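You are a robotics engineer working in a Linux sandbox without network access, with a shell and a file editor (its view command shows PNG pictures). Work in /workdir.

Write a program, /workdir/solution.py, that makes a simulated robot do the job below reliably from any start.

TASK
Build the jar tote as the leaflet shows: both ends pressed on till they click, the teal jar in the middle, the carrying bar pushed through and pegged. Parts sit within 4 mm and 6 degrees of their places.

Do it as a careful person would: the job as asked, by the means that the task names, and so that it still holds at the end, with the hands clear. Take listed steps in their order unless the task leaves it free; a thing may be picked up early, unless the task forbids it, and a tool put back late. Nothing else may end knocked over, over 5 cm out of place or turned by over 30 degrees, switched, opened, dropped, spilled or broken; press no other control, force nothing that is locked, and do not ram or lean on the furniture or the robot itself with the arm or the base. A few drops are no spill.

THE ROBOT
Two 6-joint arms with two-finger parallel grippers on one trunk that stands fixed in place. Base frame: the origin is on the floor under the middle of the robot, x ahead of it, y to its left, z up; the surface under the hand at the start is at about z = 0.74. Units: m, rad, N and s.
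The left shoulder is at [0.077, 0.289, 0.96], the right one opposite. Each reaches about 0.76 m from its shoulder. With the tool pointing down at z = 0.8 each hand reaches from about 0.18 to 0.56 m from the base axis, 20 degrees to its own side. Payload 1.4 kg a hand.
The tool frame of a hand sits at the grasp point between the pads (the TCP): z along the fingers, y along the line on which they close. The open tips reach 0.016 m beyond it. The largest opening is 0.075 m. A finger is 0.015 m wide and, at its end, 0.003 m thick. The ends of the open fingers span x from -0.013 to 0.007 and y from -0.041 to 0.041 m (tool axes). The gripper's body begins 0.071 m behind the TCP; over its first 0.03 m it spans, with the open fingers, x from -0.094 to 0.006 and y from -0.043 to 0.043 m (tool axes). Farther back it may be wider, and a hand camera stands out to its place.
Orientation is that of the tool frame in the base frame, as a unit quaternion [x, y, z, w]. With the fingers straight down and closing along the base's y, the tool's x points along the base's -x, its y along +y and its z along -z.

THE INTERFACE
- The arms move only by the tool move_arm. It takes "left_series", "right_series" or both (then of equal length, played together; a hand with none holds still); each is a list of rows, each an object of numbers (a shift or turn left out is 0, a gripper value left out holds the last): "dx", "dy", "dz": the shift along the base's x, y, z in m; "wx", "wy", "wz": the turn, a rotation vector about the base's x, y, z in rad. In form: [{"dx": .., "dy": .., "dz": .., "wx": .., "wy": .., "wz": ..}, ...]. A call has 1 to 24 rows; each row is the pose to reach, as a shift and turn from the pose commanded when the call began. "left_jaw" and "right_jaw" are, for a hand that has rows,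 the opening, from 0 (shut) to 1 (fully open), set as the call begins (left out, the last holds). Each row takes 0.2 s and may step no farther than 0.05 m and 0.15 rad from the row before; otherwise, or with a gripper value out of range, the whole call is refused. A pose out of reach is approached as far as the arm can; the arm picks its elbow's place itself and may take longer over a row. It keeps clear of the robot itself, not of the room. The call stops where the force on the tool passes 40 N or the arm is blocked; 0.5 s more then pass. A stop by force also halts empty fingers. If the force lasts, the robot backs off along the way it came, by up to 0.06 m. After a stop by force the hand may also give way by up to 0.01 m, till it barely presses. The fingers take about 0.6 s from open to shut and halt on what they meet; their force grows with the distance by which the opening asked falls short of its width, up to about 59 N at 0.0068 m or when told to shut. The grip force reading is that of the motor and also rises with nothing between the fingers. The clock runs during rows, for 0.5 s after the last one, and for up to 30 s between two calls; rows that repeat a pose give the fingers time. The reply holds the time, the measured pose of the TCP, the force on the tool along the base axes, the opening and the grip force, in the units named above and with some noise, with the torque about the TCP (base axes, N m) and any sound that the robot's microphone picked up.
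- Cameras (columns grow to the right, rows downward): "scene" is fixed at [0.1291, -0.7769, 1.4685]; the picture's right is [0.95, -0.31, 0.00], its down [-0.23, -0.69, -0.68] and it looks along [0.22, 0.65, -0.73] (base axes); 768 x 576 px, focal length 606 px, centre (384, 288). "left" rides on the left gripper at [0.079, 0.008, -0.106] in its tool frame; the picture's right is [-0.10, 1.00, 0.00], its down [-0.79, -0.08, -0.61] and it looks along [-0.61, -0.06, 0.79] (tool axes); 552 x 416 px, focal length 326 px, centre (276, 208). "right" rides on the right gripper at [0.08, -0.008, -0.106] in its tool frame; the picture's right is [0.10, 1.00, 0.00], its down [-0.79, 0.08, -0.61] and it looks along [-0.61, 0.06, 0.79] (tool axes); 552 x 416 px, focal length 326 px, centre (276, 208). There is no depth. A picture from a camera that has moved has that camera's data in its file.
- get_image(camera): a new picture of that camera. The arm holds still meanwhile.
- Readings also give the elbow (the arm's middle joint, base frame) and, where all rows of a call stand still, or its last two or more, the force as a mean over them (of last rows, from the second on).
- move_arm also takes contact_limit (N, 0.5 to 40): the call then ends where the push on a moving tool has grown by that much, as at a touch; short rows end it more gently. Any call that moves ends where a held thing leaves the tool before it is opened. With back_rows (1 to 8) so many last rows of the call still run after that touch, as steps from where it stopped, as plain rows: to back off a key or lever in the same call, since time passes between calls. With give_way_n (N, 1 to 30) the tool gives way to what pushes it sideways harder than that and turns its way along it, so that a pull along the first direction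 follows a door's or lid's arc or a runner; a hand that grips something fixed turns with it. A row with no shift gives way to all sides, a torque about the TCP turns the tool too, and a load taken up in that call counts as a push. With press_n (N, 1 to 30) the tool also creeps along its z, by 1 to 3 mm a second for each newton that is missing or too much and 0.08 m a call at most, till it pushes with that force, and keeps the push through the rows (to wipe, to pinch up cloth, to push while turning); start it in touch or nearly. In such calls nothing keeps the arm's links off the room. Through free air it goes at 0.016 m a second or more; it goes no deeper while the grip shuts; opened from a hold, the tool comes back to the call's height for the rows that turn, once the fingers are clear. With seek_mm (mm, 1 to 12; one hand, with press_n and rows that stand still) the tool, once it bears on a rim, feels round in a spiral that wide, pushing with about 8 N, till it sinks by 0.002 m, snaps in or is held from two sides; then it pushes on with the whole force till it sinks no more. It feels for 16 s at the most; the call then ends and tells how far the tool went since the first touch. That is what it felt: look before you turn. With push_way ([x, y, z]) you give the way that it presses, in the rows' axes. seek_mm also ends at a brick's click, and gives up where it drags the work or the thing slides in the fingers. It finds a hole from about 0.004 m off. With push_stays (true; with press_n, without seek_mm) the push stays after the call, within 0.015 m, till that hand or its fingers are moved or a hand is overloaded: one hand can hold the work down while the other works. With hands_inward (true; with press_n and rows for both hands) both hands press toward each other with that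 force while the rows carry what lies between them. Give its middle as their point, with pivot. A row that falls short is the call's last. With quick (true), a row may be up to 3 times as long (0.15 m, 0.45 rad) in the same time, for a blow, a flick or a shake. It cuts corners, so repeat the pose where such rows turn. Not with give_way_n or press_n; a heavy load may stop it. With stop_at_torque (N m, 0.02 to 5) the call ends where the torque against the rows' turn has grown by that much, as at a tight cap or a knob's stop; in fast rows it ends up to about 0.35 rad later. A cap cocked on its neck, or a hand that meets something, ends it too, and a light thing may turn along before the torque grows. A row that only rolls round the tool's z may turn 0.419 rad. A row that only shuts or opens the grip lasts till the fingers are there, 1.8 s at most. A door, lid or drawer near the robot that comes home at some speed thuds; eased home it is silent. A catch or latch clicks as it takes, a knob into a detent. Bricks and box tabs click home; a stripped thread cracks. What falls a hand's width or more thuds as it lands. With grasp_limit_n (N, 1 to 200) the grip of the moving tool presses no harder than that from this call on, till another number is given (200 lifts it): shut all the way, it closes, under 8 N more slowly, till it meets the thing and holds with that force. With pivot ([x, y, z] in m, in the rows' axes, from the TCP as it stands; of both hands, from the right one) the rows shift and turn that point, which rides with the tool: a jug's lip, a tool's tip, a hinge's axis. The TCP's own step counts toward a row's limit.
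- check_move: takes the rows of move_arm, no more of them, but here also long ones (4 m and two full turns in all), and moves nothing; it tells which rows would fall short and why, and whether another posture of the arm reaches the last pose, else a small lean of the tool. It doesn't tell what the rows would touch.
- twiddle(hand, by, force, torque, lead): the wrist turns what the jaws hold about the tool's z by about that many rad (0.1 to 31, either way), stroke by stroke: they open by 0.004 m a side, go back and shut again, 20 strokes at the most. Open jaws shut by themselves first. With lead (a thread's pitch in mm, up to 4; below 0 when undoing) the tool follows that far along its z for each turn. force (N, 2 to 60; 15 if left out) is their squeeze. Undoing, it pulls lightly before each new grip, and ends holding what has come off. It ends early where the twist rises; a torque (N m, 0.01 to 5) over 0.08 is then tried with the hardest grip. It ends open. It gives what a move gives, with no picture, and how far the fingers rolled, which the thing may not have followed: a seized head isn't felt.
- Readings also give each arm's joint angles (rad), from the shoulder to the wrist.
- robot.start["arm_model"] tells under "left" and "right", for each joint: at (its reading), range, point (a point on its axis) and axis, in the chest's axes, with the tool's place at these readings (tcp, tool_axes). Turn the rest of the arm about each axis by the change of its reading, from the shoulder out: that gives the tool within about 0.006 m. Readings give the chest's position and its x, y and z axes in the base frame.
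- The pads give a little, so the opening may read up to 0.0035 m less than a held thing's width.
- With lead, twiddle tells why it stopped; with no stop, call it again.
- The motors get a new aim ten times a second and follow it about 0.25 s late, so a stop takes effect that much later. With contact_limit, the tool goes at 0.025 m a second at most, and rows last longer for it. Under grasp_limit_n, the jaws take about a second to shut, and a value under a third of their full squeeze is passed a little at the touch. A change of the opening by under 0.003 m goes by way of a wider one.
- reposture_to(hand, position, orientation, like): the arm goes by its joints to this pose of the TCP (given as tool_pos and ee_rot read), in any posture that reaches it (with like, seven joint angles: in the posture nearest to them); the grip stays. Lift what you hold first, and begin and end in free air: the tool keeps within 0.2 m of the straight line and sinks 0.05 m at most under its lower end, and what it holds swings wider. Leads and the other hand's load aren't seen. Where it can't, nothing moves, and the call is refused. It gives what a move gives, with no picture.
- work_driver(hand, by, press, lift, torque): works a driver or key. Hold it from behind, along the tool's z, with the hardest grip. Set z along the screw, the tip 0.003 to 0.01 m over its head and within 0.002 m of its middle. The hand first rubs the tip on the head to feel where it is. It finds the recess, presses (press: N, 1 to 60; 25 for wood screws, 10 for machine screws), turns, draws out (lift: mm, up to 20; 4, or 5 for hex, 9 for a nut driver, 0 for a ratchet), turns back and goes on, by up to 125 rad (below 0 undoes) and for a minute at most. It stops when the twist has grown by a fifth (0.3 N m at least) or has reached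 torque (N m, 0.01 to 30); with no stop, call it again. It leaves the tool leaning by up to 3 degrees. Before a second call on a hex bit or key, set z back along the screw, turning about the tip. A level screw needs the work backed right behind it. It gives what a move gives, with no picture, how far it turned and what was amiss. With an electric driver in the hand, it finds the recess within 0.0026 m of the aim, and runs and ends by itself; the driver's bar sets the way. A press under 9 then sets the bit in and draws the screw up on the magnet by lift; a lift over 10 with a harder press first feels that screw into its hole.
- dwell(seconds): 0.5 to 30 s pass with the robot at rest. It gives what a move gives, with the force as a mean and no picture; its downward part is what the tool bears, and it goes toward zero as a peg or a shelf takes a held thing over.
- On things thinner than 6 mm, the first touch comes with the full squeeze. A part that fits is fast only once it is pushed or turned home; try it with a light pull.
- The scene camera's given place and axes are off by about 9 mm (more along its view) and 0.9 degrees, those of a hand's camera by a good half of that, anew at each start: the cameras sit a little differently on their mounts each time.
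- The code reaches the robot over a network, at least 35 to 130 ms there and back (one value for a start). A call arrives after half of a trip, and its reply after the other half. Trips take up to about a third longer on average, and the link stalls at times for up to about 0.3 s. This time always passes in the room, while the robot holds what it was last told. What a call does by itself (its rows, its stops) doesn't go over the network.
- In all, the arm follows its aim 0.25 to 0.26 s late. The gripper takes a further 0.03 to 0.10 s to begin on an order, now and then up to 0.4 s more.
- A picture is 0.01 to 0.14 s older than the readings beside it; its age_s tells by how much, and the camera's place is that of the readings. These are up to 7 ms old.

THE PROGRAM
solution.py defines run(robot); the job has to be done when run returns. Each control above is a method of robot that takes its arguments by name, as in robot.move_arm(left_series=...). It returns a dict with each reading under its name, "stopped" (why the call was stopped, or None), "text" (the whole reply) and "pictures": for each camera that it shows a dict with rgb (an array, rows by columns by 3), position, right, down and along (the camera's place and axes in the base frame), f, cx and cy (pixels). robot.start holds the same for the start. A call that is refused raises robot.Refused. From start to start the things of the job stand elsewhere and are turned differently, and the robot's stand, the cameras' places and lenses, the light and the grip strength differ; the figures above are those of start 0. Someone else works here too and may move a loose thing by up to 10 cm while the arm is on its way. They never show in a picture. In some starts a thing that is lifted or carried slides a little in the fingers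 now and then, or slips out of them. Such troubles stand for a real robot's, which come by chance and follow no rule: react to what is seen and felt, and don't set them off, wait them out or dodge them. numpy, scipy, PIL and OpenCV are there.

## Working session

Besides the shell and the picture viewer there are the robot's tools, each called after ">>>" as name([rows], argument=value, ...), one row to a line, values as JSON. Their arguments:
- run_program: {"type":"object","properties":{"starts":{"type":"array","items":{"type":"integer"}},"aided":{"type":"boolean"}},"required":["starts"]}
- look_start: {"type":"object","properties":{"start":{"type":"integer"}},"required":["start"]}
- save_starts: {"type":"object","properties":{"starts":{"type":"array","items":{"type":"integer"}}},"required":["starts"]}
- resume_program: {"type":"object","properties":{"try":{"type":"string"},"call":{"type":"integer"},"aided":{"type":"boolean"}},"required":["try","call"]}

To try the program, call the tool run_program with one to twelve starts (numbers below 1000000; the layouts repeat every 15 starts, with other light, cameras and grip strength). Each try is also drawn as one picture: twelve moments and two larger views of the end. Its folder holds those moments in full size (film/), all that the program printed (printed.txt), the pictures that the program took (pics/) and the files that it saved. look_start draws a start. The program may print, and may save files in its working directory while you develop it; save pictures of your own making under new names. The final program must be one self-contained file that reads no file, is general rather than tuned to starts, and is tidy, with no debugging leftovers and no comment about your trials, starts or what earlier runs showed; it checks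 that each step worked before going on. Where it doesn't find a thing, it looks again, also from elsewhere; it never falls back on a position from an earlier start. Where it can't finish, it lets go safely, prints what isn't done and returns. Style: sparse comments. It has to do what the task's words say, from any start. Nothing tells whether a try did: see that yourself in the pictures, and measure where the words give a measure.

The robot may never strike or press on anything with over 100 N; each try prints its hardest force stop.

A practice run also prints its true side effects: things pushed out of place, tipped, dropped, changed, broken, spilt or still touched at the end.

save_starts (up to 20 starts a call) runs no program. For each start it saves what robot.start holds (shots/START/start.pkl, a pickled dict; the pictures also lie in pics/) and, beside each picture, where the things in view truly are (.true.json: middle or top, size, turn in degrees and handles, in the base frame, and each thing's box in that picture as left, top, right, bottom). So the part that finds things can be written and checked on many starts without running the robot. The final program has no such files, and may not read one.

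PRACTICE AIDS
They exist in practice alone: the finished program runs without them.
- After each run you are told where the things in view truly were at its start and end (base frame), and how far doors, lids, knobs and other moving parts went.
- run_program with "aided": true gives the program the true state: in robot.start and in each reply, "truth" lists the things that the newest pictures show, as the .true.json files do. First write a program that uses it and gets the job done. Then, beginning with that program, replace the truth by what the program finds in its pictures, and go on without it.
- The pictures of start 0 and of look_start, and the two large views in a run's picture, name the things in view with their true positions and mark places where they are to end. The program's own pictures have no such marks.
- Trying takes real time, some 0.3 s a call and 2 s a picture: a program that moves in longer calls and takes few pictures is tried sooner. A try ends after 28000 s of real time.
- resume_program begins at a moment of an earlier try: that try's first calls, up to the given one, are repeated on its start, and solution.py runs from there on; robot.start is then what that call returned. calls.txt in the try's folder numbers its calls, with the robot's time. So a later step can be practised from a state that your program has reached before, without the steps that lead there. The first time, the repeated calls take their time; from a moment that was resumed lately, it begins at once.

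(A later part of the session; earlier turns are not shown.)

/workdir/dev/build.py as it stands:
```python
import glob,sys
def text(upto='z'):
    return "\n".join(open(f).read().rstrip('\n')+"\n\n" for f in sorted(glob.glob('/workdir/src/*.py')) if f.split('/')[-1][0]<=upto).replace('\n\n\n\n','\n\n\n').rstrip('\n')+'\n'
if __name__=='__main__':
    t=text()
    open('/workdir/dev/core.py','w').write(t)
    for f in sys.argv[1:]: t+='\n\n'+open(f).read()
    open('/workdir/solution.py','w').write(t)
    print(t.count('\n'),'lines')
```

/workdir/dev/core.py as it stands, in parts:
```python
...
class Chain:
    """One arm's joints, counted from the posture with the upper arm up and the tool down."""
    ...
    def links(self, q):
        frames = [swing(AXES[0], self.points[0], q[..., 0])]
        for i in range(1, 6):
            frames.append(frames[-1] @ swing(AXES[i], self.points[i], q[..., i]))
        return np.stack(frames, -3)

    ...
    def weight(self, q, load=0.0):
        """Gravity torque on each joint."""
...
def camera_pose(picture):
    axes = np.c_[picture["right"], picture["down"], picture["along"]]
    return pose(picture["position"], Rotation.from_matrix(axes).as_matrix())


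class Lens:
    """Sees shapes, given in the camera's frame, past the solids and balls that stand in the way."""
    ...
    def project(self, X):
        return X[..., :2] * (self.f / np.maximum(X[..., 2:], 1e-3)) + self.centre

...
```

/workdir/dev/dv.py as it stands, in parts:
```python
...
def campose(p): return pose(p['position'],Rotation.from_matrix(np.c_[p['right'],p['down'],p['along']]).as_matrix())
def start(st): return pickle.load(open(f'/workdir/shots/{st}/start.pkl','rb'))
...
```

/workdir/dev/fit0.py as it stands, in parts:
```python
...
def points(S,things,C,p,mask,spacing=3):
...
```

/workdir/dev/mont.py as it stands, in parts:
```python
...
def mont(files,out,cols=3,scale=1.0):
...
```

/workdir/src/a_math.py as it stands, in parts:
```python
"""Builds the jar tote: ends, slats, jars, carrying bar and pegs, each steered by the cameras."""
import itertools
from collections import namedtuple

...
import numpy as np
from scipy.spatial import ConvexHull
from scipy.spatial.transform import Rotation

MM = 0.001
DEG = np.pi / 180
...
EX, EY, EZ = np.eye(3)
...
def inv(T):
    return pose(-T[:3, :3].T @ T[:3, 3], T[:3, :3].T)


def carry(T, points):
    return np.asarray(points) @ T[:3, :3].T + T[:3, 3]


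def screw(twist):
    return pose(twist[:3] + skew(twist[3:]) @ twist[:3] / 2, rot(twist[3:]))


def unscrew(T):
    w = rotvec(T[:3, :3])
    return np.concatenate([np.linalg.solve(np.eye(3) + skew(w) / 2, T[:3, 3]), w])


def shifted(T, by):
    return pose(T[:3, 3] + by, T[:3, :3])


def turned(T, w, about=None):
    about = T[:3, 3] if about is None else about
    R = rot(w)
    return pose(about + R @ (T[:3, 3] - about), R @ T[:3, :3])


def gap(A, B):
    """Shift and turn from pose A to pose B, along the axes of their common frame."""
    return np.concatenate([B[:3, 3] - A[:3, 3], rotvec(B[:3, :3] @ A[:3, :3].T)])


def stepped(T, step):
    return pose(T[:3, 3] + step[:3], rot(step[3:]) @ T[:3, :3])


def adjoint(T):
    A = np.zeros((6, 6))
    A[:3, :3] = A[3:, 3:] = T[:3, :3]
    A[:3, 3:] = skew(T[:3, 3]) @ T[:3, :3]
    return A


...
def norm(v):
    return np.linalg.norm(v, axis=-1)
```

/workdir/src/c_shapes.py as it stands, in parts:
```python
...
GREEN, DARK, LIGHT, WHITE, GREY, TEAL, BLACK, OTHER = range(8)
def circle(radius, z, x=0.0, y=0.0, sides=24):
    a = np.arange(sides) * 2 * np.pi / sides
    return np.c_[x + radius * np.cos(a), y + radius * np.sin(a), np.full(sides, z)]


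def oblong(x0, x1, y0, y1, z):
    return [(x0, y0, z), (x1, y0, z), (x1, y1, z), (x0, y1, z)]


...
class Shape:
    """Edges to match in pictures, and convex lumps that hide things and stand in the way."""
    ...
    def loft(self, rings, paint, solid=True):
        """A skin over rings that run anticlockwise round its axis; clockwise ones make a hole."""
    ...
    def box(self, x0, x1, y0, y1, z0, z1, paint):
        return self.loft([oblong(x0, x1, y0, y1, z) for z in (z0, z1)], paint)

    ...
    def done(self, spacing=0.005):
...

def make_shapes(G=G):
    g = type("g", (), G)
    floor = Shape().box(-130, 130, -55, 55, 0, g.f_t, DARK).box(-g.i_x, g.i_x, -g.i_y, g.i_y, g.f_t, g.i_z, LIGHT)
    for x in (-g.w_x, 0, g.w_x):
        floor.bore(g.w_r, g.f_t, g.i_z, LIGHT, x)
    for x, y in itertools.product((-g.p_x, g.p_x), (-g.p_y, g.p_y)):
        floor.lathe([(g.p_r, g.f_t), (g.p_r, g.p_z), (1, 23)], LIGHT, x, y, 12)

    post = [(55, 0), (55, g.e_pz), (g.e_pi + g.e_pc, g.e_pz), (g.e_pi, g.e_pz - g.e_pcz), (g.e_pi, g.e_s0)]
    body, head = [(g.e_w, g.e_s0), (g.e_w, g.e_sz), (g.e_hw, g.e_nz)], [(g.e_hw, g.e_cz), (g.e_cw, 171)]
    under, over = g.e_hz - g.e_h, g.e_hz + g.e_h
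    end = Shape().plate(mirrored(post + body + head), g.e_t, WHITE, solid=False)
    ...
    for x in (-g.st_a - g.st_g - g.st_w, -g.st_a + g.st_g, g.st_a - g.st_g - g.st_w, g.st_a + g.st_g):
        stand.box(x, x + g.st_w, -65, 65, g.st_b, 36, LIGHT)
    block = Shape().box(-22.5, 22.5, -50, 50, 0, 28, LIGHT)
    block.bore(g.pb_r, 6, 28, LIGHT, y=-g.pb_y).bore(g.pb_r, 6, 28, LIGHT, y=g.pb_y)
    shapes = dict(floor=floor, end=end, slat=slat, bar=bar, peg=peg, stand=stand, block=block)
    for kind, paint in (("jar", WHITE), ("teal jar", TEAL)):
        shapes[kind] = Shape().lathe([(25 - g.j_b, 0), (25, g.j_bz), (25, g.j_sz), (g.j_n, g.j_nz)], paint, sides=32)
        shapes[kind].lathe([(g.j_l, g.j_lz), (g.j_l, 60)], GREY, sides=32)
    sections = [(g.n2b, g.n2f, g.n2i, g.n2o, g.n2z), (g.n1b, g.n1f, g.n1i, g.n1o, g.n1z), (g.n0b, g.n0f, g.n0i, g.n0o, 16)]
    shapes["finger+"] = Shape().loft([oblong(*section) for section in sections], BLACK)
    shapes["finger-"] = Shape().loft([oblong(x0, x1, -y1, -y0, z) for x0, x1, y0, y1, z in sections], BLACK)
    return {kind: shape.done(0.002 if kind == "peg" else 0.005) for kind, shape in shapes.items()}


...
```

```bash
cd /workdir; python - <<'E'
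s=open('src/c_shapes.py').read()
a=s.index(",\n         n0f="); b=s.index(")\n\n\ndef make_shapes")
s=s[:a]+s[b:]
a=s.index("    sections = [(g.n2b"); b=s.index("    return {kind: shape.done")
s=s[:a]+s[b:]
s+='''
# A finger's cross sections: back and front in the tool's x, inner and outer face, height along the tool's z.
FINGER = np.array([(-66, 7.4, 3.5, 22.8, -48), (-27.9, 7.2, 0.7, 7.5, -10.8), (-5.5, 7.1, 0.1, 2.8, 16)])
PALM = Shape().box(-95, 7, -64, 64, -92, -48, BLACK).done(0.03)


@functools.lru_cache(maxsize=16)
def fingers(opening):
    """Both fingers at an opening in millimetres."""
    half, shape = opening / 2, Shape()
    shape.loft([oblong(x0, x1, half + y0, half + y1, z) for x0, x1, y0, y1, z in FINGER], BLACK)
    shape.loft([oblong(x0, x1, -half - y1, -half - y0, z) for x0, x1, y0, y1, z in FINGER], BLACK)
    return shape.done(0.008)


def hand_balls(opening):
    """Balls, as centre and radius in the tool's frame, that fill a hand."""
    balls = [(-44, 0, z, 31) for z in (-105, -135, -165)] + [(-80, 0, -100, 19), (85, 0, -112, 22)]
    balls += [(x, 0, -112, 11) for x in (-5, 15, 35, 55)]
    half = opening / MM / 2
    edge = max(half + 12, 32)
    balls += [(x, y, -70, 20) for x in (-78, -44, -10) for y in (-edge, 0, edge)]
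    for z, count in ((13.5, 2), (5, 3), (-4, 3), (-14, 3), (-26, 3), (-40, 3)):
        back, front, inner, outer = (np.interp(z, FINGER[:, 4], column) for column in FINGER.T[:4])
        radius = max(2.5, (outer - inner) / 2)
        for x, side in itertools.product(np.linspace(back + radius, front - radius, count), (-1, 1)):
            balls.append((x, side * (half + outer - radius), z, radius))
    return np.array(balls) * MM
'''
open('src/c_shapes.py','w').write(s)
s=open('src/a_math.py').read()
s=s.replace("import itertools\n","import functools\nimport itertools\n").replace("from scipy.spatial import ConvexHull\n","from scipy.sparse.csgraph import dijkstra\nfrom scipy.spatial import ConvexHull\n")
open('src/a_math.py','w').write(s)
E
cat > src/e_arm.py <<'E'
# ---------------------------------------------------------------- what is believed, and how surely

def doubt(shift, turn):
    """Six standard deviations from millimetres and degrees."""
    return np.r_[np.broadcast_to(shift, 3) * MM, np.broadcast_to(turn, 3) * DEG]


class Belief:
    """One Kalman filter over the errors of both arms, their cameras and all things."""

    def __init__(self):
        self.P = np.zeros((0, 0))
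        self.members = []

    def join(self, member, sigma):
        member.slot = np.arange(len(sigma)) + len(self.P)
        self.P = np.pad(self.P, (0, len(sigma)))
        self.members.append(member)
        self.loosen(member.slot, sigma)

    def loosen(self, slot, sigma, keep=1.0):
        self.P[slot] *= keep
        self.P[:, slot] *= keep
        self.P[slot, slot] += np.square(sigma)

    def sway(self, member):
        """How the errors twist a member about the base origin."""
        H = np.zeros((6, len(self.P)))
        while member is not None:
            H[:, member.slot] += member.sway()
            member = member.parent
        return H

    def between(self, member, other):
        """How the errors twist a member as the other one has it."""
        return adjoint(inv(other.pose())) @ (self.sway(member) - self.sway(other))

    def spread(self, member, other):
        H = self.between(member, other)
        return H @ self.P @ H.T

    def learn(self, member, other, seen, information):
        """Takes in that the member lies at the pose seen from the other."""
        total = np.zeros(len(self.P))
        for _ in range(3):
            H = self.between(member, other)
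            miss = unscrew(seen @ inv(member.pose()) @ other.pose())
            gain = self.P @ H.T @ np.linalg.solve(np.eye(6) + information @ H @ self.P @ H.T, information)
            step = gain @ (miss + H @ total) - total
            total += step
            for each in self.members:
                each.correct(step[each.slot])
            if abs(step).max() < 0.004:
                break
        self.P -= gain @ H @ self.P
        self.P = (self.P + self.P.T) / 2


class Thing:
    """A body whose place is given in its parent: the table (None), a hand or another thing."""

    def __init__(self, kind, shape, place, parent=None):
        self.kind, self.shape, self.place, self.parent = kind, shape, place, parent
        self.misses = 0
        self.site = None

    def pose(self):
        return self.place if self.parent is None else self.parent.pose() @ self.place

    def sway(self):
        frame = pose(carry(self.place, self.shape.middle))
        return adjoint(frame if self.parent is None else self.parent.pose() @ frame)

    def correct(self, step):
        if step.any():
            self.place = shifted(turned(self.place, step[3:], carry(self.place, self.shape.middle)), step[:3])


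class Camera:
    def __init__(self, arm, picture):
        self.parent, self.lens = arm, Lens(picture)
        self.given = self.place = inv(arm.chain.first) @ camera_pose(picture)
        self.table = np.array([-0.25, -0.23, 4.86], np.float32)

    def pose(self):
        return self.parent.pose() @ self.place

    def sway(self):
        return adjoint(self.pose())

    def correct(self, step):
        self.place = self.place @ screw(step)


# ---------------------------------------------------------------- the arms

ROW = ("dx", "dy", "dz", "wx", "wy", "wz")
WIDEST = 0.075
STIFFNESS = np.array([80, 80, 80, 10, 10, 10])
TRAIL = np.array([5.5, 13.5, 9.5, 8, 8, 7]) * 0.001
PLAY = 0.003
STRAY = 0.002


class Arm:
    """Moves in true joint angles, which differ from the readings by errors that the belief learns."""

    def __init__(self, robot, hand, belief):
        self.robot, self.hand, self.belief = robot, hand, belief
        self.chain = Chain(robot.start, hand)
        self.parent = self.held = None
        self.reply = robot.start
        self.opening = robot.start[hand + "_grip_width"]
        self.read = self.aim = self.chain.solve(self.chain.first)
        self.side = np.zeros(6)
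        # Rows: joint offsets, sag under weight, play in the gears, the unexplained rest, base and tool offsets.
        self.errors = np.zeros((6, 6))
        self.errors[1] = np.array([0, 0.06, 0.03, 0.3, 0.5, 0]) * DEG
        self.errors[2] = np.array([-2.5, 0, 0, -0.5, -1, -1]) * 0.001
        belief.join(self, np.r_[np.array([1, 1, 1.3, 2.5, 1.3, 2]) * DEG, np.array([0, 0.08, 0.12, 0.3, 0.5, 0.3]) * DEG,
                                np.array([1, 0.5, 0.5, 1.5, 1.5, 2]) * 0.001, np.full(6, STRAY),
                                doubt(3, (0.4, 0.8, 0.4)), doubt((0.7, 0.3, 1.5), 0.2)])
        self.camera = Camera(self, robot.start["pictures"][hand])
        belief.join(self.camera, doubt((4, 5, 6), 0.4))
        # For each joint, how far the command lies off the reading: on average, and more while it moves.
        self.trail = np.c_[np.zeros(6), TRAIL]
        self.trail_doubt = np.tile(np.diag([0.01, 0.002]) ** 2, (6, 1, 1))
        self.correct(np.zeros(36))

    def correct(self, step):
        self.errors = self.errors + step.reshape(6, 6)
        self.now = None

    def factors(self, read, side):
        return np.stack(np.broadcast_arrays(1, self.chain.weight(read), side, 1), -2)

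    def state(self):
        if self.now is None:
            factors = self.factors(self.read, self.side)
            q = self.read + (factors * self.errors[:4]).sum(0)
            self.now = q, self.tool(q), factors
        return self.now

    def joints(self):
        return self.state()[0]

    def pose(self):
        return self.state()[1]

    def base(self):
        foot = pose(self.chain.points[0])
        return foot @ screw(self.errors[4]) @ inv(foot)

    def tool(self, q):
        return self.base() @ self.chain.tool(q) @ screw(self.errors[5])

    def solve(self, T):
        return self.chain.solve(inv(self.base()) @ T @ screw(-self.errors[5]))

    def room(self, q):
        """How far, in rad, the joints stay from their limits and the elbow from straight."""
        read = q - self.errors[0]
        fore = self.chain.points[3] - self.chain.points[2]
        bend = q[..., 2] + np.arctan2(fore[0], fore[2])
        room = np.minimum(np.minimum(read - self.chain.low, self.chain.high - read).min(-1), (bend - 0.2) / 2)
        return np.nan_to_num(np.minimum(room, 1.4 - abs(q[..., 4])), nan=-1)

    def sway(self):
        q, T, factors = self.state()
        twists = adjoint(self.base()) @ self.chain.twists(q)
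        return np.hstack([twists * row for row in factors] + [adjoint(pose(self.chain.points[0])), adjoint(T)])

    def balls(self, q, opening):
        """Balls that fill the arm and hand at each of the joint angles q; the hand's come first."""
        frames, p = self.base() @ self.chain.links(q), self.chain.points
        hand = hand_balls(opening)
        parts = [(self.tool(q), hand[:, :3], hand[:, 3]),
                 (frames[:, 3], np.array([p[4] + 0.055 * EX, p[4] + 0.075 * EX, p[3], p[3] - 0.03 * EZ]), 0.037),
                 (frames[:, 2], np.linspace(p[2] + 0.055 * EZ, p[3], 6), 0.038),
                 (frames[:, 1], np.linspace(p[1], p[2], 6), 0.052)]
        found = []
        for T, centres, radius in parts:
            centres = centres @ T[:, :3, :3].transpose(0, 2, 1) + T[:, None, :3, 3]
            found.append(np.dstack([centres, np.broadcast_to(radius, centres.shape[:2])]))
        return np.concatenate(found, 1)

    def note(self, T):
        read = self.chain.solve(T)
        if np.isnan(read).any():
            return
        change = read - self.read
        keep = np.exp(-norm(change) / 0.5)
        self.belief.loosen(self.slot[18:24], STRAY * np.sqrt(1 - keep ** 2), keep)
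        self.errors[3] *= keep
        self.side = np.clip(self.side + change / PLAY, -1, 1)
        self.read, self.now = read, None

    def send(self, rows, jaw=None, **options):
        options[self.hand + "_series"] = [dict(zip(ROW, map(float, row))) for row in rows]
        if jaw is not None:
            options[self.hand + "_jaw"] = float(np.clip(jaw / WIDEST, 0, 1))
        self.reply = self.robot.move_arm(**options)
        self.opening = self.reply[self.hand + "_grip_width"]
        self.note(pose(self.reply[self.hand + "_tool_pos"],
                       Rotation.from_quat(self.reply[self.hand + "_ee_rot"]).as_matrix()))

    def grip(self, opening, **options):
        self.send(np.zeros((5, 6)), opening, **options)

    def drive(self, path, push=None, free=True, jaw=None):
        """Follows true joint angles, one set a row, leading each joint by what its friction takes.

        push holds for each row a force and torque, about the base origin, that the tool is to exert.
        """
        steps = np.diff(path, axis=0, prepend=self.joints()[None])
        ways = np.array(list(itertools.accumulate(steps / PLAY, lambda a, b: np.clip(a + b, -1, 1),
                                                  initial=np.zeros(6)))[1:])
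        sides = np.where(abs(ways) > 0.9, ways, self.side)
        goals = path - (self.factors(path - self.errors[0], sides) * self.errors[:4]).sum(-2)
        aims = goals + self.trail[:, 0] + self.trail[:, 1] * ways
        if push is not None:
            aims += np.einsum("nij,ni->nj", self.chain.twists(path), push) / STIFFNESS
        travel = norm(steps).sum()
        for first in range(0, len(aims), 20):
            chunk, origin = aims[first:first + 20], self.chain.tool(self.aim)
            self.send([gap(origin, T) for T in self.chain.tool(chunk)], jaw)
            self.aim = chunk[-1]
            if self.reply["stopped"]:
                self.aim = self.read
                self.trail_doubt[:, 0, 0] += 0.01 ** 2
                return False
            self.side = np.where(abs(ways[first + len(chunk) - 1]) > 0.9, sides[first + len(chunk) - 1], self.side)
        self.trail_doubt[:, 0, 0] += 0.001 ** 2 + (0.006 * travel) ** 2
        if free:
            terms = np.c_[np.ones(6), ways[-1]] * (abs(ways[-1]) > 0.9)[:, None]
            lever = np.einsum("jab,jb->ja", self.trail_doubt, terms)
            gain = lever / ((lever * terms).sum(1, keepdims=True) + 0.003 ** 2)
            self.trail += gain * (goals[-1] - self.read)[:, None]
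            self.trail_doubt -= gain[:, :, None] * lever[:, None]
        return True

    def line(self, start, goal, pace=0.03, last=0.002):
        """Joint angles along a straight joint move, eased at both ends; pace is in metres a row."""
        step = gap(self.tool(start), self.tool(goal))
        length = max(norm(step[:3]), 0.3 * norm(step[3:]), 0.35 * abs(goal - start).max(), 1e-6)
        marks, stride = [length], last
        while marks[-1] > stride:
            marks.append(marks[-1] - stride)
            stride = min(1.7 * stride, pace, max(marks[-1] / 2, min(0.012, pace)))
        return start + np.outer(marks[::-1], goal - start) / length

    def straight(self, start, goal, pace=0.01, last=0.001):
        """Joint angles along a straight move of the tool."""
        first, second = self.solve(start), self.solve(goal)
        shares = (self.line(first, second, pace, last) - first) @ (second - first) / max(norm(second - first) ** 2, 1e-18)
        return self.solve(np.array([stepped(start, share * gap(start, goal)) for share in shares]))
E
cd dev; python build.py; python - <<'E'
from dv import *
from fing import *
# platform edge, wall: back-project from the side picture of run 008
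L=pickle.load(open('../runs/008_start2/log.pkl','rb')); l=[l for l in L if l['cam']=='right'][0]; C=campose(l['pic']); v=Lens(l['pic'])
d=start(2); c=Chain(d,'left'); s=l['state']; q=c.solve(pose(s['left_tool_pos'],Rotation.from_quat(s['left_ee_rot']).as_matrix()))
class R: start=d
a=Arm(R,'left',Belief()); ims=[]
for run,idx in (('008_start2',(0,2,3)),('009_start0',(0,1,2))):
  L=[l for l in pickle.load(open(f'../runs/{run}/log.pkl','rb')) if l['cam']=='right']
  for i in idx:
    l=L[i]; C=campose(l['pic']); s=l['state']; q=a.chain.solve(pose(s['left_tool_pos'],Rotation.from_quat(s['left_ee_rot']).as_matrix()))
    B=a.balls(q[None],.075)[0]; X=carry(inv(C),B[:,:3]); u=v.project(X)
    im=(255*(l['pic']['rgb'][:,:,::-1]/255.)**.7).astype(np.uint8).copy()
    off=(0,-14) if run[2]=='8' else (0,0)
    for p,x,b in zip(u,X,B): cv2.circle(im,tuple(int(k) for k in p+off),int(b[3]*v.f/x[2]),(0,0,255),1,cv2.LINE_AA)
    P=np.array([(x,y,.86) for x in (.06,.15) for y in np.arange(0,.5,.02)])
    for p in v.project(carry(inv(C),P)): cv2.circle(im,tuple(int(k) for k in p+off),2,(0,255,0),-1)
    ims.append(im[::-1,::-1])
mont(ims,'m1.png',3)
E
```

```text
847 lines
```

View /workdir/dev/m1.png

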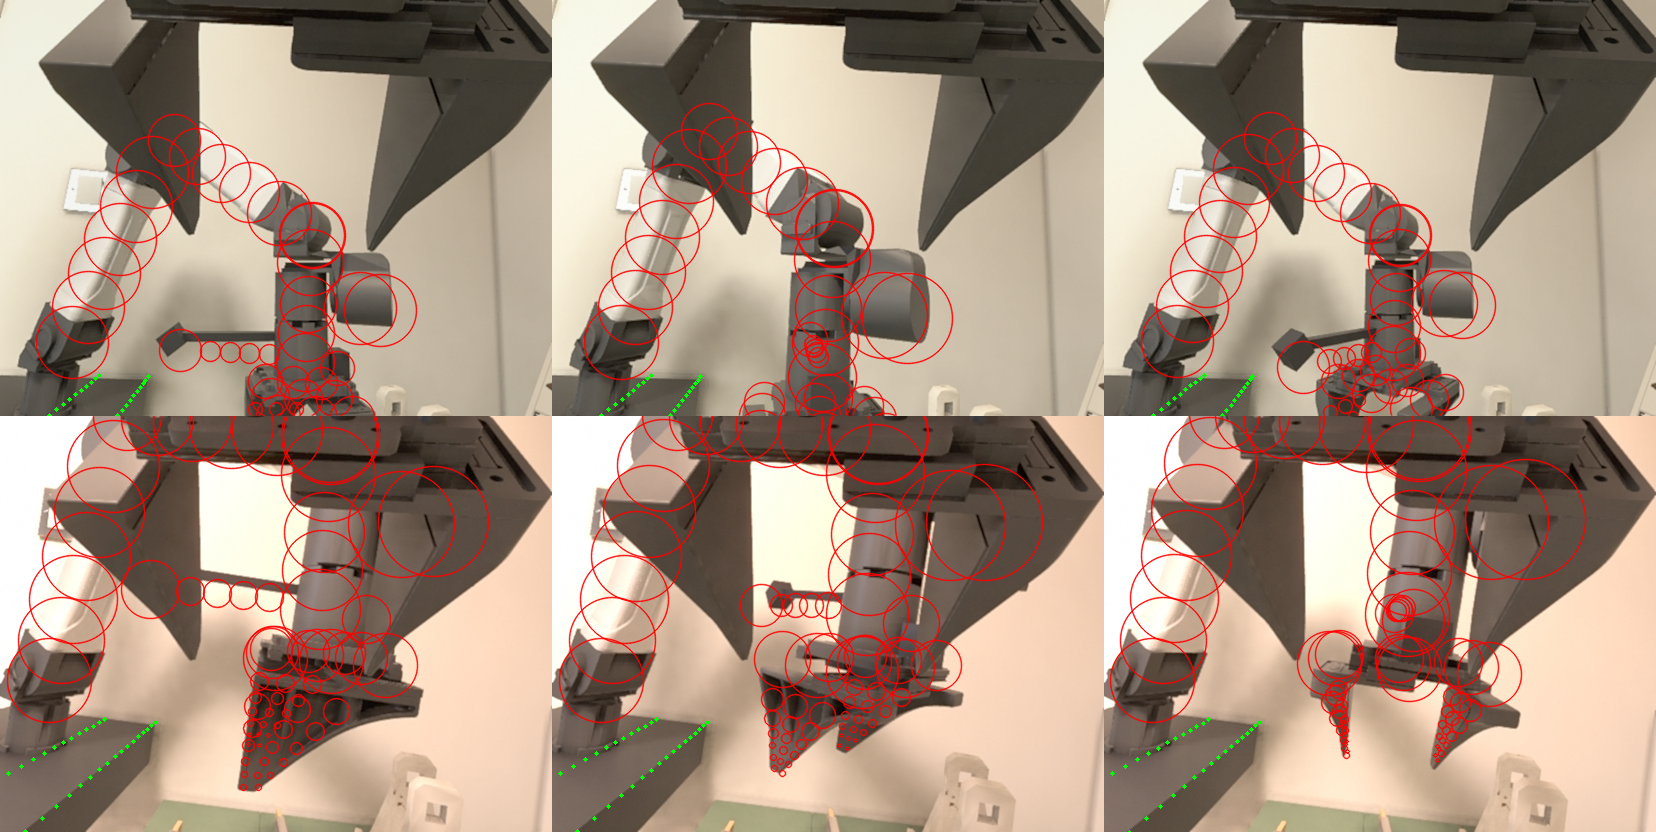

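```bash
cd /workdir; ls; ls src dev runs; cat src/a_math.py src/b_chain.py
```

```text
dev
pics
runs
shots
solution.py
src
start0
dev:
G.json
__pycache__
ba.py
ba2.py
base0.py
build.py
cal.py
cal0.pkl
cal13.pkl
col.pkl
col.py
col2.py
core.py
dv.py
explib.py
fing.py
fing2.py
fit0.pkl
fit0.py
fit1.pkl
fr.py
fr2.py
fr3.py
kin0.py
m1.png
m2.png
mont.py
o0.txt
o13.txt
plot.py
shape0.py
startcams.pkl
stiff.py
tri.py
truth.py
x_stroke.py
zoom.py

runs:
002_start1
003_start0
004_start0
005_start0
005_start13
006_start0
006_start12
006_start28
006_start7
007_start0
007_start7
008_start2
009_start0
009_start5
010_start5

src:
__pycache__
a_math.py
b_chain.py
c_shapes.py
d_view.py
e_arm.py
"""Builds the jar tote: ends, slats, jars, carrying bar and pegs, each steered by the cameras."""
import functools
import itertools
from collections import namedtuple

import cv2
import numpy as np
from scipy.sparse.csgraph import dijkstra
from scipy.spatial import ConvexHull
from scipy.spatial.transform import Rotation

MM = 0.001
DEG = np.pi / 180
TABLE = 0.74
HANDS = ("left", "right")
EX, EY, EZ = np.eye(3)


# ---------------------------------------------------------------- poses

def unit(v):
    v = np.asarray(v, float)
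    return v / np.maximum(np.linalg.norm(v, axis=-1, keepdims=True), 1e-12)


def skew(v):
    return np.array([[0, -v[2], v[1]], [v[2], 0, -v[0]], [-v[1], v[0], 0]])


def rot(w):
    angle = float(np.sqrt(np.dot(w, w)))
    if angle < 1e-9:
        return np.eye(3) + skew(w)
    k = skew(w) / angle
    return np.eye(3) + np.sin(angle) * k + (1 - np.cos(angle)) * k @ k


def rotvec(R):
    v = 0.5 * np.array([R[2, 1] - R[1, 2], R[0, 2] - R[2, 0], R[1, 0] - R[0, 1]])
    sine, cosine = np.sqrt(v @ v), 0.5 * (R[0, 0] + R[1, 1] + R[2, 2] - 1)
    if cosine < -0.95:
        return Rotation.from_matrix(R).as_rotvec()
    return v if sine < 1e-9 else v * np.arctan2(sine, cosine) / sine


def pose(p=(0, 0, 0), R=None):
    T = np.eye(4)
    T[:3, 3] = p
    if R is not None:
        T[:3, :3] = R
    return T


def flat(x, y, z, yaw):
    return pose((x, y, z), rot(EZ * yaw))


def inv(T):
    return pose(-T[:3, :3].T @ T[:3, 3], T[:3, :3].T)


def carry(T, points):
    return np.asarray(points) @ T[:3, :3].T + T[:3, 3]


def screw(twist):
    return pose(twist[:3] + skew(twist[3:]) @ twist[:3] / 2, rot(twist[3:]))


def unscrew(T):
    w = rotvec(T[:3, :3])
    return np.concatenate([np.linalg.solve(np.eye(3) + skew(w) / 2, T[:3, 3]), w])


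def shifted(T, by):
    return pose(T[:3, 3] + by, T[:3, :3])


def turned(T, w, about=None):
    about = T[:3, 3] if about is None else about
    R = rot(w)
    return pose(about + R @ (T[:3, 3] - about), R @ T[:3, :3])


def gap(A, B):
    """Shift and turn from pose A to pose B, along the axes of their common frame."""
    return np.concatenate([B[:3, 3] - A[:3, 3], rotvec(B[:3, :3] @ A[:3, :3].T)])


def stepped(T, step):
    return pose(T[:3, 3] + step[:3], rot(step[3:]) @ T[:3, :3])


def adjoint(T):
    A = np.zeros((6, 6))
    A[:3, :3] = A[3:, 3:] = T[:3, :3]
    A[:3, 3:] = skew(T[:3, 3]) @ T[:3, :3]
    return A


def yaw_of(v):
    return np.arctan2(v[1], v[0])


def wrap(angle, period=2 * np.pi):
    return (angle + period / 2) % period - period / 2


def norm(v):
    return np.linalg.norm(v, axis=-1)

# ---------------------------------------------------------------- kinematics

JOINTS = [0, 1, 3, 4, 5, 6]
HOME = np.array([0, 0, 1, 1, 1, 0]) * np.pi / 2
AXES = np.array([EZ, EY, EY, EY, EX, EZ])


def swing(axis, point, angles):
    k = skew(axis)
    angles = np.asarray(angles)[..., None, None]
    T = np.zeros(angles.shape[:-2] + (4, 4))
    T[..., :3, :3] = np.eye(3) + np.sin(angles) * k + (1 - np.cos(angles)) * (k @ k)
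    T[..., :3, 3] = point - T[..., :3, :3] @ point
    T[..., 3, 3] = 1
    return T


class Chain:
    """One arm's joints, counted from the posture with the upper arm up and the tool down."""

    def __init__(self, start, hand):
        model = start["arm_model"][hand]
        chest = pose(start["chest position"], np.transpose(start["chest axes"]))
        at = np.array(model["at"])[JOINTS]
        self.first = chest @ pose(model["tcp"], Rotation.from_matrix(np.transpose(model["tool_axes"])).as_matrix())
        moved, points, sense = np.eye(4), [], []
        for i, j in enumerate(JOINTS):
            axis, point = chest[:3, :3] @ unit(model["axis"][j]), carry(chest, model["point"][j])
            points.append(carry(moved, point))
            sense.append(np.sign(moved[:3, :3] @ axis @ AXES[i]))
            moved = moved @ swing(axis, point, HOME[i] - at[i])
        self.points = np.array(points)
        self.points[:, 1] = points[0][1]
        self.points[4:] = (points[5][0], points[0][1], points[4][2])
        self.home = pose((moved @ self.first)[:3, 3], np.diag([-1.0, 1.0, -1.0]))
        self.wrist = carry(inv(self.home), self.points[4])
        ends = (np.array(model["range"])[JOINTS].T - HOME) * sense
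        self.low, self.high = ends.min(0), ends.max(0)

    def links(self, q):
        frames = [swing(AXES[0], self.points[0], q[..., 0])]
        for i in range(1, 6):
            frames.append(frames[-1] @ swing(AXES[i], self.points[i], q[..., i]))
        return np.stack(frames, -3)

    def tool(self, q):
        return self.links(q)[..., 5, :, :] @ self.home

    def twists(self, q):
        """Each joint's motion as shift and turn about the base origin, one column a joint."""
        frames = self.links(q)
        axes = np.einsum("...jab,jb->...ja", frames[..., :3, :3], AXES)
        points = np.einsum("...jab,jb->...ja", frames[..., :3, :3], self.points) + frames[..., :3, 3]
        return np.concatenate([np.cross(points, axes), axes], -1).swapaxes(-1, -2)

    def weight(self, q, load=0.0):
        """Gravity torque on each joint."""
        frames, twists, p = self.links(q), self.twists(q), self.points
        lumps = [(1, 1.2, (p[1] + p[2]) / 2), (2, 1.0, (p[2] + p[3]) / 2), (3, 0.45, p[4] + 0.04 * EX),
                 (4, 0.4, p[4] - 0.035 * EZ), (5, 0.6, p[4] - 0.076 * EZ), (5, load, self.home[:3, 3])]
        torque = np.zeros(q.shape)
        for link, mass, point in lumps:
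            at = frames[..., link, :3, :3] @ point + frames[..., link, :3, 3]
            rise = twists[..., 2, :] + twists[..., 3, :] * at[..., 1:2] - twists[..., 4, :] * at[..., :1]
            torque[..., :link + 1] -= 9.81 * mass * rise[..., :link + 1]
        return torque

    def solve(self, T):
        """Joint angles for tool poses, NaN where the arm is too short."""
        planar = (self.points - self.points[0]) @ np.array([1, 0, 1j])
        upper, fore, hand = np.diff(planar[1:5])
        wrist = T[..., :3, :3] @ self.wrist + T[..., :3, 3] - self.points[0]
        turn = np.arctan2(wrist[..., 1], wrist[..., 0])
        R = swing(EZ, np.zeros(3), -turn)[..., :3, :3] @ T[..., :3, :3] @ self.home[:3, :3].T
        pitch = np.arctan2(R[..., 0, 2], R[..., 2, 2])
        span = norm(wrist[..., :2]) + 1j * wrist[..., 2] - planar[1] - hand * np.exp(-1j * pitch)
        cosine = (abs(span) ** 2 - abs(upper) ** 2 - abs(fore) ** 2) / (2 * abs(upper * fore))
        bend = np.arccos(np.clip(cosine, -1, 1))
        elbow = bend + np.angle(fore / upper)
        shoulder = np.angle((upper + fore * np.exp(-1j * elbow)) / span)
        q = np.stack([turn, shoulder, elbow, wrap(pitch - shoulder - elbow), -np.arcsin(np.clip(R[..., 1, 2], -1, 1)),
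                      np.arctan2(R[..., 1, 0], R[..., 1, 1])], -1)
        return np.where((abs(cosine) < 1)[..., None], q, np.nan)
```

```bash
cd /workdir; cat src/c_shapes.py
```

```text
# ---------------------------------------------------------------- shapes, drawn in millimetres

GREEN, DARK, LIGHT, WHITE, GREY, TEAL, BLACK, OTHER = range(8)


def circle(radius, z, x=0.0, y=0.0, sides=24):
    a = np.arange(sides) * 2 * np.pi / sides
    return np.c_[x + radius * np.cos(a), y + radius * np.sin(a), np.full(sides, z)]


def oblong(x0, x1, y0, y1, z):
    return [(x0, y0, z), (x1, y0, z), (x1, y1, z), (x0, y1, z)]


def mirrored(half):
    return half + [(-y, z) for y, z in half[::-1]]


class Shape:
    """Edges to match in pictures, and convex lumps that hide things and stand in the way."""

    def __init__(self):
        self.edges, self.lumps = [], []

    def loft(self, rings, paint, solid=True):
        """A skin over rings that run anticlockwise round its axis; clockwise ones make a hole."""
        rings = np.array(rings, float) * MM
        ahead = np.roll(rings, -1, 1)
        sides = unit(np.cross((ahead - rings)[:-1] + (ahead - rings)[1:], np.diff(rings, axis=0)))
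        cap = np.broadcast_to(unit(rings[-1].mean(0) - rings[0].mean(0)), rings[:1].shape)
        faces = np.concatenate([-cap, sides, cap])
        for a, b, left, right in ((rings, ahead, faces[:-1], faces[1:]),
                                  (rings[:-1], rings[1:], np.roll(sides, 1, 1), sides)):
            for row in np.concatenate([a, b, left, right], -1).reshape(-1, 12):
                self.edges.append(np.r_[row, paint])
        if solid:
            step = 2 if rings.shape[1] > 12 else 1
            self.lumps += [(np.r_[a[::step], b[::step]], paint) for a, b in zip(rings, rings[1:])]
        return self

    def box(self, x0, x1, y0, y1, z0, z1, paint):
        return self.loft([oblong(x0, x1, y0, y1, z) for z in (z0, z1)], paint)

    def lathe(self, profile, paint, x=0.0, y=0.0, sides=24):
        return self.loft([circle(r, z, x, y, sides) for r, z in profile], paint)

    def bore(self, radius, z0, z1, paint, x=0.0, y=0.0):
        return self.loft([circle(radius, z, x, y)[::-1] for z in (z0, z1)], paint, solid=False)

    def plate(self, outline, half, paint, solid=True):
        return self.loft([[(x, y, z) for y, z in outline] for x in (-half, half)], paint, solid)

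    def done(self, spacing=0.005):
        edges = np.array(self.edges)
        pieces = np.ceil(norm(edges[:, 3:6] - edges[:, :3]) / 0.012).astype(int)
        self.group = np.repeat(np.arange(len(edges)), pieces)
        edges = edges[self.group]
        self.step = (edges[:, 3:6] - edges[:, :3]) / pieces[self.group, None]
        self.start = edges[:, :3] + self.step * np.concatenate([np.arange(n) for n in pieces])[:, None]
        self.left, self.right, self.paint = edges[:, 6:9], edges[:, 9:12], edges[:, 12].astype(int)
        self.sharp = (self.left * self.right).sum(1) < 0.6
        hulls = [ConvexHull(points) for points, _ in self.lumps]
        planes = [np.unique(np.round(hull.equations, 6), axis=0) for hull in hulls]
        most = max(map(len, planes))
        self.planes = np.array([np.r_[p, np.repeat(p[:1], most - len(p), 0)] for p in planes])
        self.corners = np.unique(np.concatenate([points for points, _ in self.lumps]), axis=0)
        self.low, self.high = self.corners.min(0), self.corners.max(0)
        self.middle = (self.low + self.high) / 2
        self.bounds = np.c_[np.r_[np.eye(3), -np.eye(3)], np.r_[-self.high, self.low]][None]
        self.sprinkle(hulls, spacing)
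        return self

    def sprinkle(self, hulls, spacing):
        rng, dots = np.random.default_rng(0), []
        for hull, (_, paint) in zip(hulls, self.lumps):
            corners = hull.points[hull.simplices]
            area = norm(np.cross(corners[:, 1] - corners[:, 0], corners[:, 2] - corners[:, 0]))
            face = rng.choice(len(area), int(hull.area / spacing ** 2) + 1, p=area / area.sum())
            points = np.einsum("nc,ncd->nd", rng.dirichlet([1, 1, 1], len(face)), corners[face])
            dots.append(np.c_[points, hull.equations[face, :3], np.full(len(face), paint)])
        dots = rng.permutation(np.concatenate(dots))
        dots = dots[self.distance(dots[:, :3] + 0.2 * MM * dots[:, 3:6]) > 0]
        self.dots, self.normals, self.dot_paint = dots[:, :3], dots[:, 3:6], dots[:, 6].astype(int)

    def distance(self, points):
        planes = self.planes.reshape(-1, 4)
        return (points @ planes[:, :3].T + planes[:, 3]).reshape(-1, *self.planes.shape[:2]).max(2).min(1)

    def hides(self, eye, points, grow):
        hidden = np.ones(len(points), bool)
        for planes in (self.bounds, self.planes):
            outside = planes[..., :3] @ eye + planes[..., 3] - grow
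            rate = ((points[hidden] - eye) @ planes.reshape(-1, 4)[:, :3].T).reshape(-1, *outside.shape) + 1e-12
            t = -outside / rate
            hidden[hidden] = (np.where(rate < 0, t, 0).max(2) < np.where(rate > 0, t, 1).min(2)).any(1)
            if not hidden.any():
                break
        return hidden


G = dict(f_t=11, i_x=101.5, i_y=33, i_z=17.5, w_r=26.4, w_x=68, p_x=115, p_y=20, p_r=2.7, p_z=21,
         e_w=39.5, e_sz=66, e_hw=22, e_nz=125, e_cz=163, e_cw=14.5, e_h=8.75, e_hz=146.3, e_pi=46.5, e_pz=71, e_pc=3, e_pcz=4, e_s0=10, e_t=8,
         s_x=106.3, s_t=3, s_y=6, b_x=133.5, b_r=3.3, j_l=21.2, j_lz=49, j_sz=41, j_n=19.5, j_nz=47.5, j_b=3.5, j_bz=3.5,
         g_r=2.7, g_z=22, g_z2=27.5, g_z3=34, g_z4=40, g_w=5, g_c=2.7, g_cz=2.7, g_t=1, g_tz=2, st_a=35, st_g=8.8, st_w=12, st_b=7.5, pb_y=27, pb_r=3.8)


def make_shapes(G=G):
    g = type("g", (), G)
    floor = Shape().box(-130, 130, -55, 55, 0, g.f_t, DARK).box(-g.i_x, g.i_x, -g.i_y, g.i_y, g.f_t, g.i_z, LIGHT)
    for x in (-g.w_x, 0, g.w_x):
        floor.bore(g.w_r, g.f_t, g.i_z, LIGHT, x)
    for x, y in itertools.product((-g.p_x, g.p_x), (-g.p_y, g.p_y)):
        floor.lathe([(g.p_r, g.f_t), (g.p_r, g.p_z), (1, 23)], LIGHT, x, y, 12)

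    post = [(55, 0), (55, g.e_pz), (g.e_pi + g.e_pc, g.e_pz), (g.e_pi, g.e_pz - g.e_pcz), (g.e_pi, g.e_s0)]
    body, head = [(g.e_w, g.e_s0), (g.e_w, g.e_sz), (g.e_hw, g.e_nz)], [(g.e_hw, g.e_cz), (g.e_cw, 171)]
    under, over = g.e_hz - g.e_h, g.e_hz + g.e_h
    end = Shape().plate(mirrored(post + body + head), g.e_t, WHITE, solid=False)
    end.plate(mirrored([(-g.e_h, under), (-g.e_h, over)]), g.e_t, WHITE, solid=False)
    cheek = [(g.e_h, under), (g.e_hw, under), (g.e_hw, over), (g.e_h, over)]
    for outline in (mirrored([(55, 0), (55, g.e_s0)]), mirrored(body), mirrored([(g.e_hw, g.e_nz), (g.e_hw, under)]),
                    mirrored([(g.e_hw, over)] + head), post, cheek, np.multiply(post, (-1, 1)), np.multiply(cheek, (-1, 1))):
        end.lumps += Shape().plate(outline, g.e_t, WHITE).lumps

    slat = Shape().box(-g.s_x, g.s_x, -g.s_y, g.s_y, 0, 28, GREY)
    slat.box(-127, -g.s_x, -g.s_t, g.s_t, 0, 28, LIGHT).box(g.s_x, 127, -g.s_t, g.s_t, 0, 28, LIGHT)
    bar = Shape().box(-147, 147, -8, 8, -8, 8, DARK).bore(g.b_r, -8, 8, DARK, -g.b_x).bore(g.b_r, -8, 8, DARK, g.b_x)
    peg = Shape().lathe([(g.g_r - g.g_t, 0), (g.g_r, g.g_tz), (g.g_r, g.g_z)], DARK, sides=16)
    peg.lathe([(7, g.g_z), (7, g.g_z2), (g.g_w, g.g_z3), (7, g.g_z4), (7, 53 - g.g_cz), (7 - g.g_c, 53)], DARK, sides=16)
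    stand = Shape().box(-65, 65, -65, 65, 0, g.st_b, LIGHT)
    for x in (-g.st_a - g.st_g - g.st_w, -g.st_a + g.st_g, g.st_a - g.st_g - g.st_w, g.st_a + g.st_g):
        stand.box(x, x + g.st_w, -65, 65, g.st_b, 36, LIGHT)
    block = Shape().box(-22.5, 22.5, -50, 50, 0, 28, LIGHT)
    block.bore(g.pb_r, 6, 28, LIGHT, y=-g.pb_y).bore(g.pb_r, 6, 28, LIGHT, y=g.pb_y)
    shapes = dict(floor=floor, end=end, slat=slat, bar=bar, peg=peg, stand=stand, block=block)
    for kind, paint in (("jar", WHITE), ("teal jar", TEAL)):
        shapes[kind] = Shape().lathe([(25 - g.j_b, 0), (25, g.j_bz), (25, g.j_sz), (g.j_n, g.j_nz)], paint, sides=32)
        shapes[kind].lathe([(g.j_l, g.j_lz), (g.j_l, 60)], GREY, sides=32)
    return {kind: shape.done(0.002 if kind == "peg" else 0.005) for kind, shape in shapes.items()}


SHAPES = make_shapes()

# A finger's cross sections: back and front in the tool's x, inner and outer face, height along the tool's z.
FINGER = np.array([(-66, 7.4, 3.5, 22.8, -48), (-27.9, 7.2, 0.7, 7.5, -10.8), (-5.5, 7.1, 0.1, 2.8, 16)])
PALM = Shape().box(-95, 7, -64, 64, -92, -48, BLACK).done(0.03)


def fingers(opening):
    """Both fingers at an opening in millimetres."""
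    half, shape = opening / 2, Shape()
    shape.loft([oblong(x0, x1, half + y0, half + y1, z) for x0, x1, y0, y1, z in FINGER], BLACK)
    shape.loft([oblong(x0, x1, -half - y1, -half - y0, z) for x0, x1, y0, y1, z in FINGER], BLACK)
    return shape.done(0.008)


def hand_balls(opening):
    """Balls, as centre and radius in the tool's frame, that fill a hand."""
    balls = [(-44, 0, z, 31) for z in (-105, -135, -165)] + [(-80, 0, -100, 19), (85, 0, -112, 22)]
    balls += [(x, 0, -112, 11) for x in (-5, 15, 35, 55)]
    half = opening / MM / 2
    edge = max(half + 12, 32)
    balls += [(x, y, -70, 20) for x in (-78, -44, -10) for y in (-edge, 0, edge)]
    for z, count in ((13.5, 2), (5, 3), (-4, 3), (-14, 3), (-26, 3), (-40, 3)):
        back, front, inner, outer = (np.interp(z, FINGER[:, 4], column) for column in FINGER.T[:4])
        radius = max(2.5, (outer - inner) / 2)
        for x, side in itertools.product(np.linspace(back + radius, front - radius, count), (-1, 1)):
            balls.append((x, side * (half + outer - radius), z, radius))
    return np.array(balls) * MM
```

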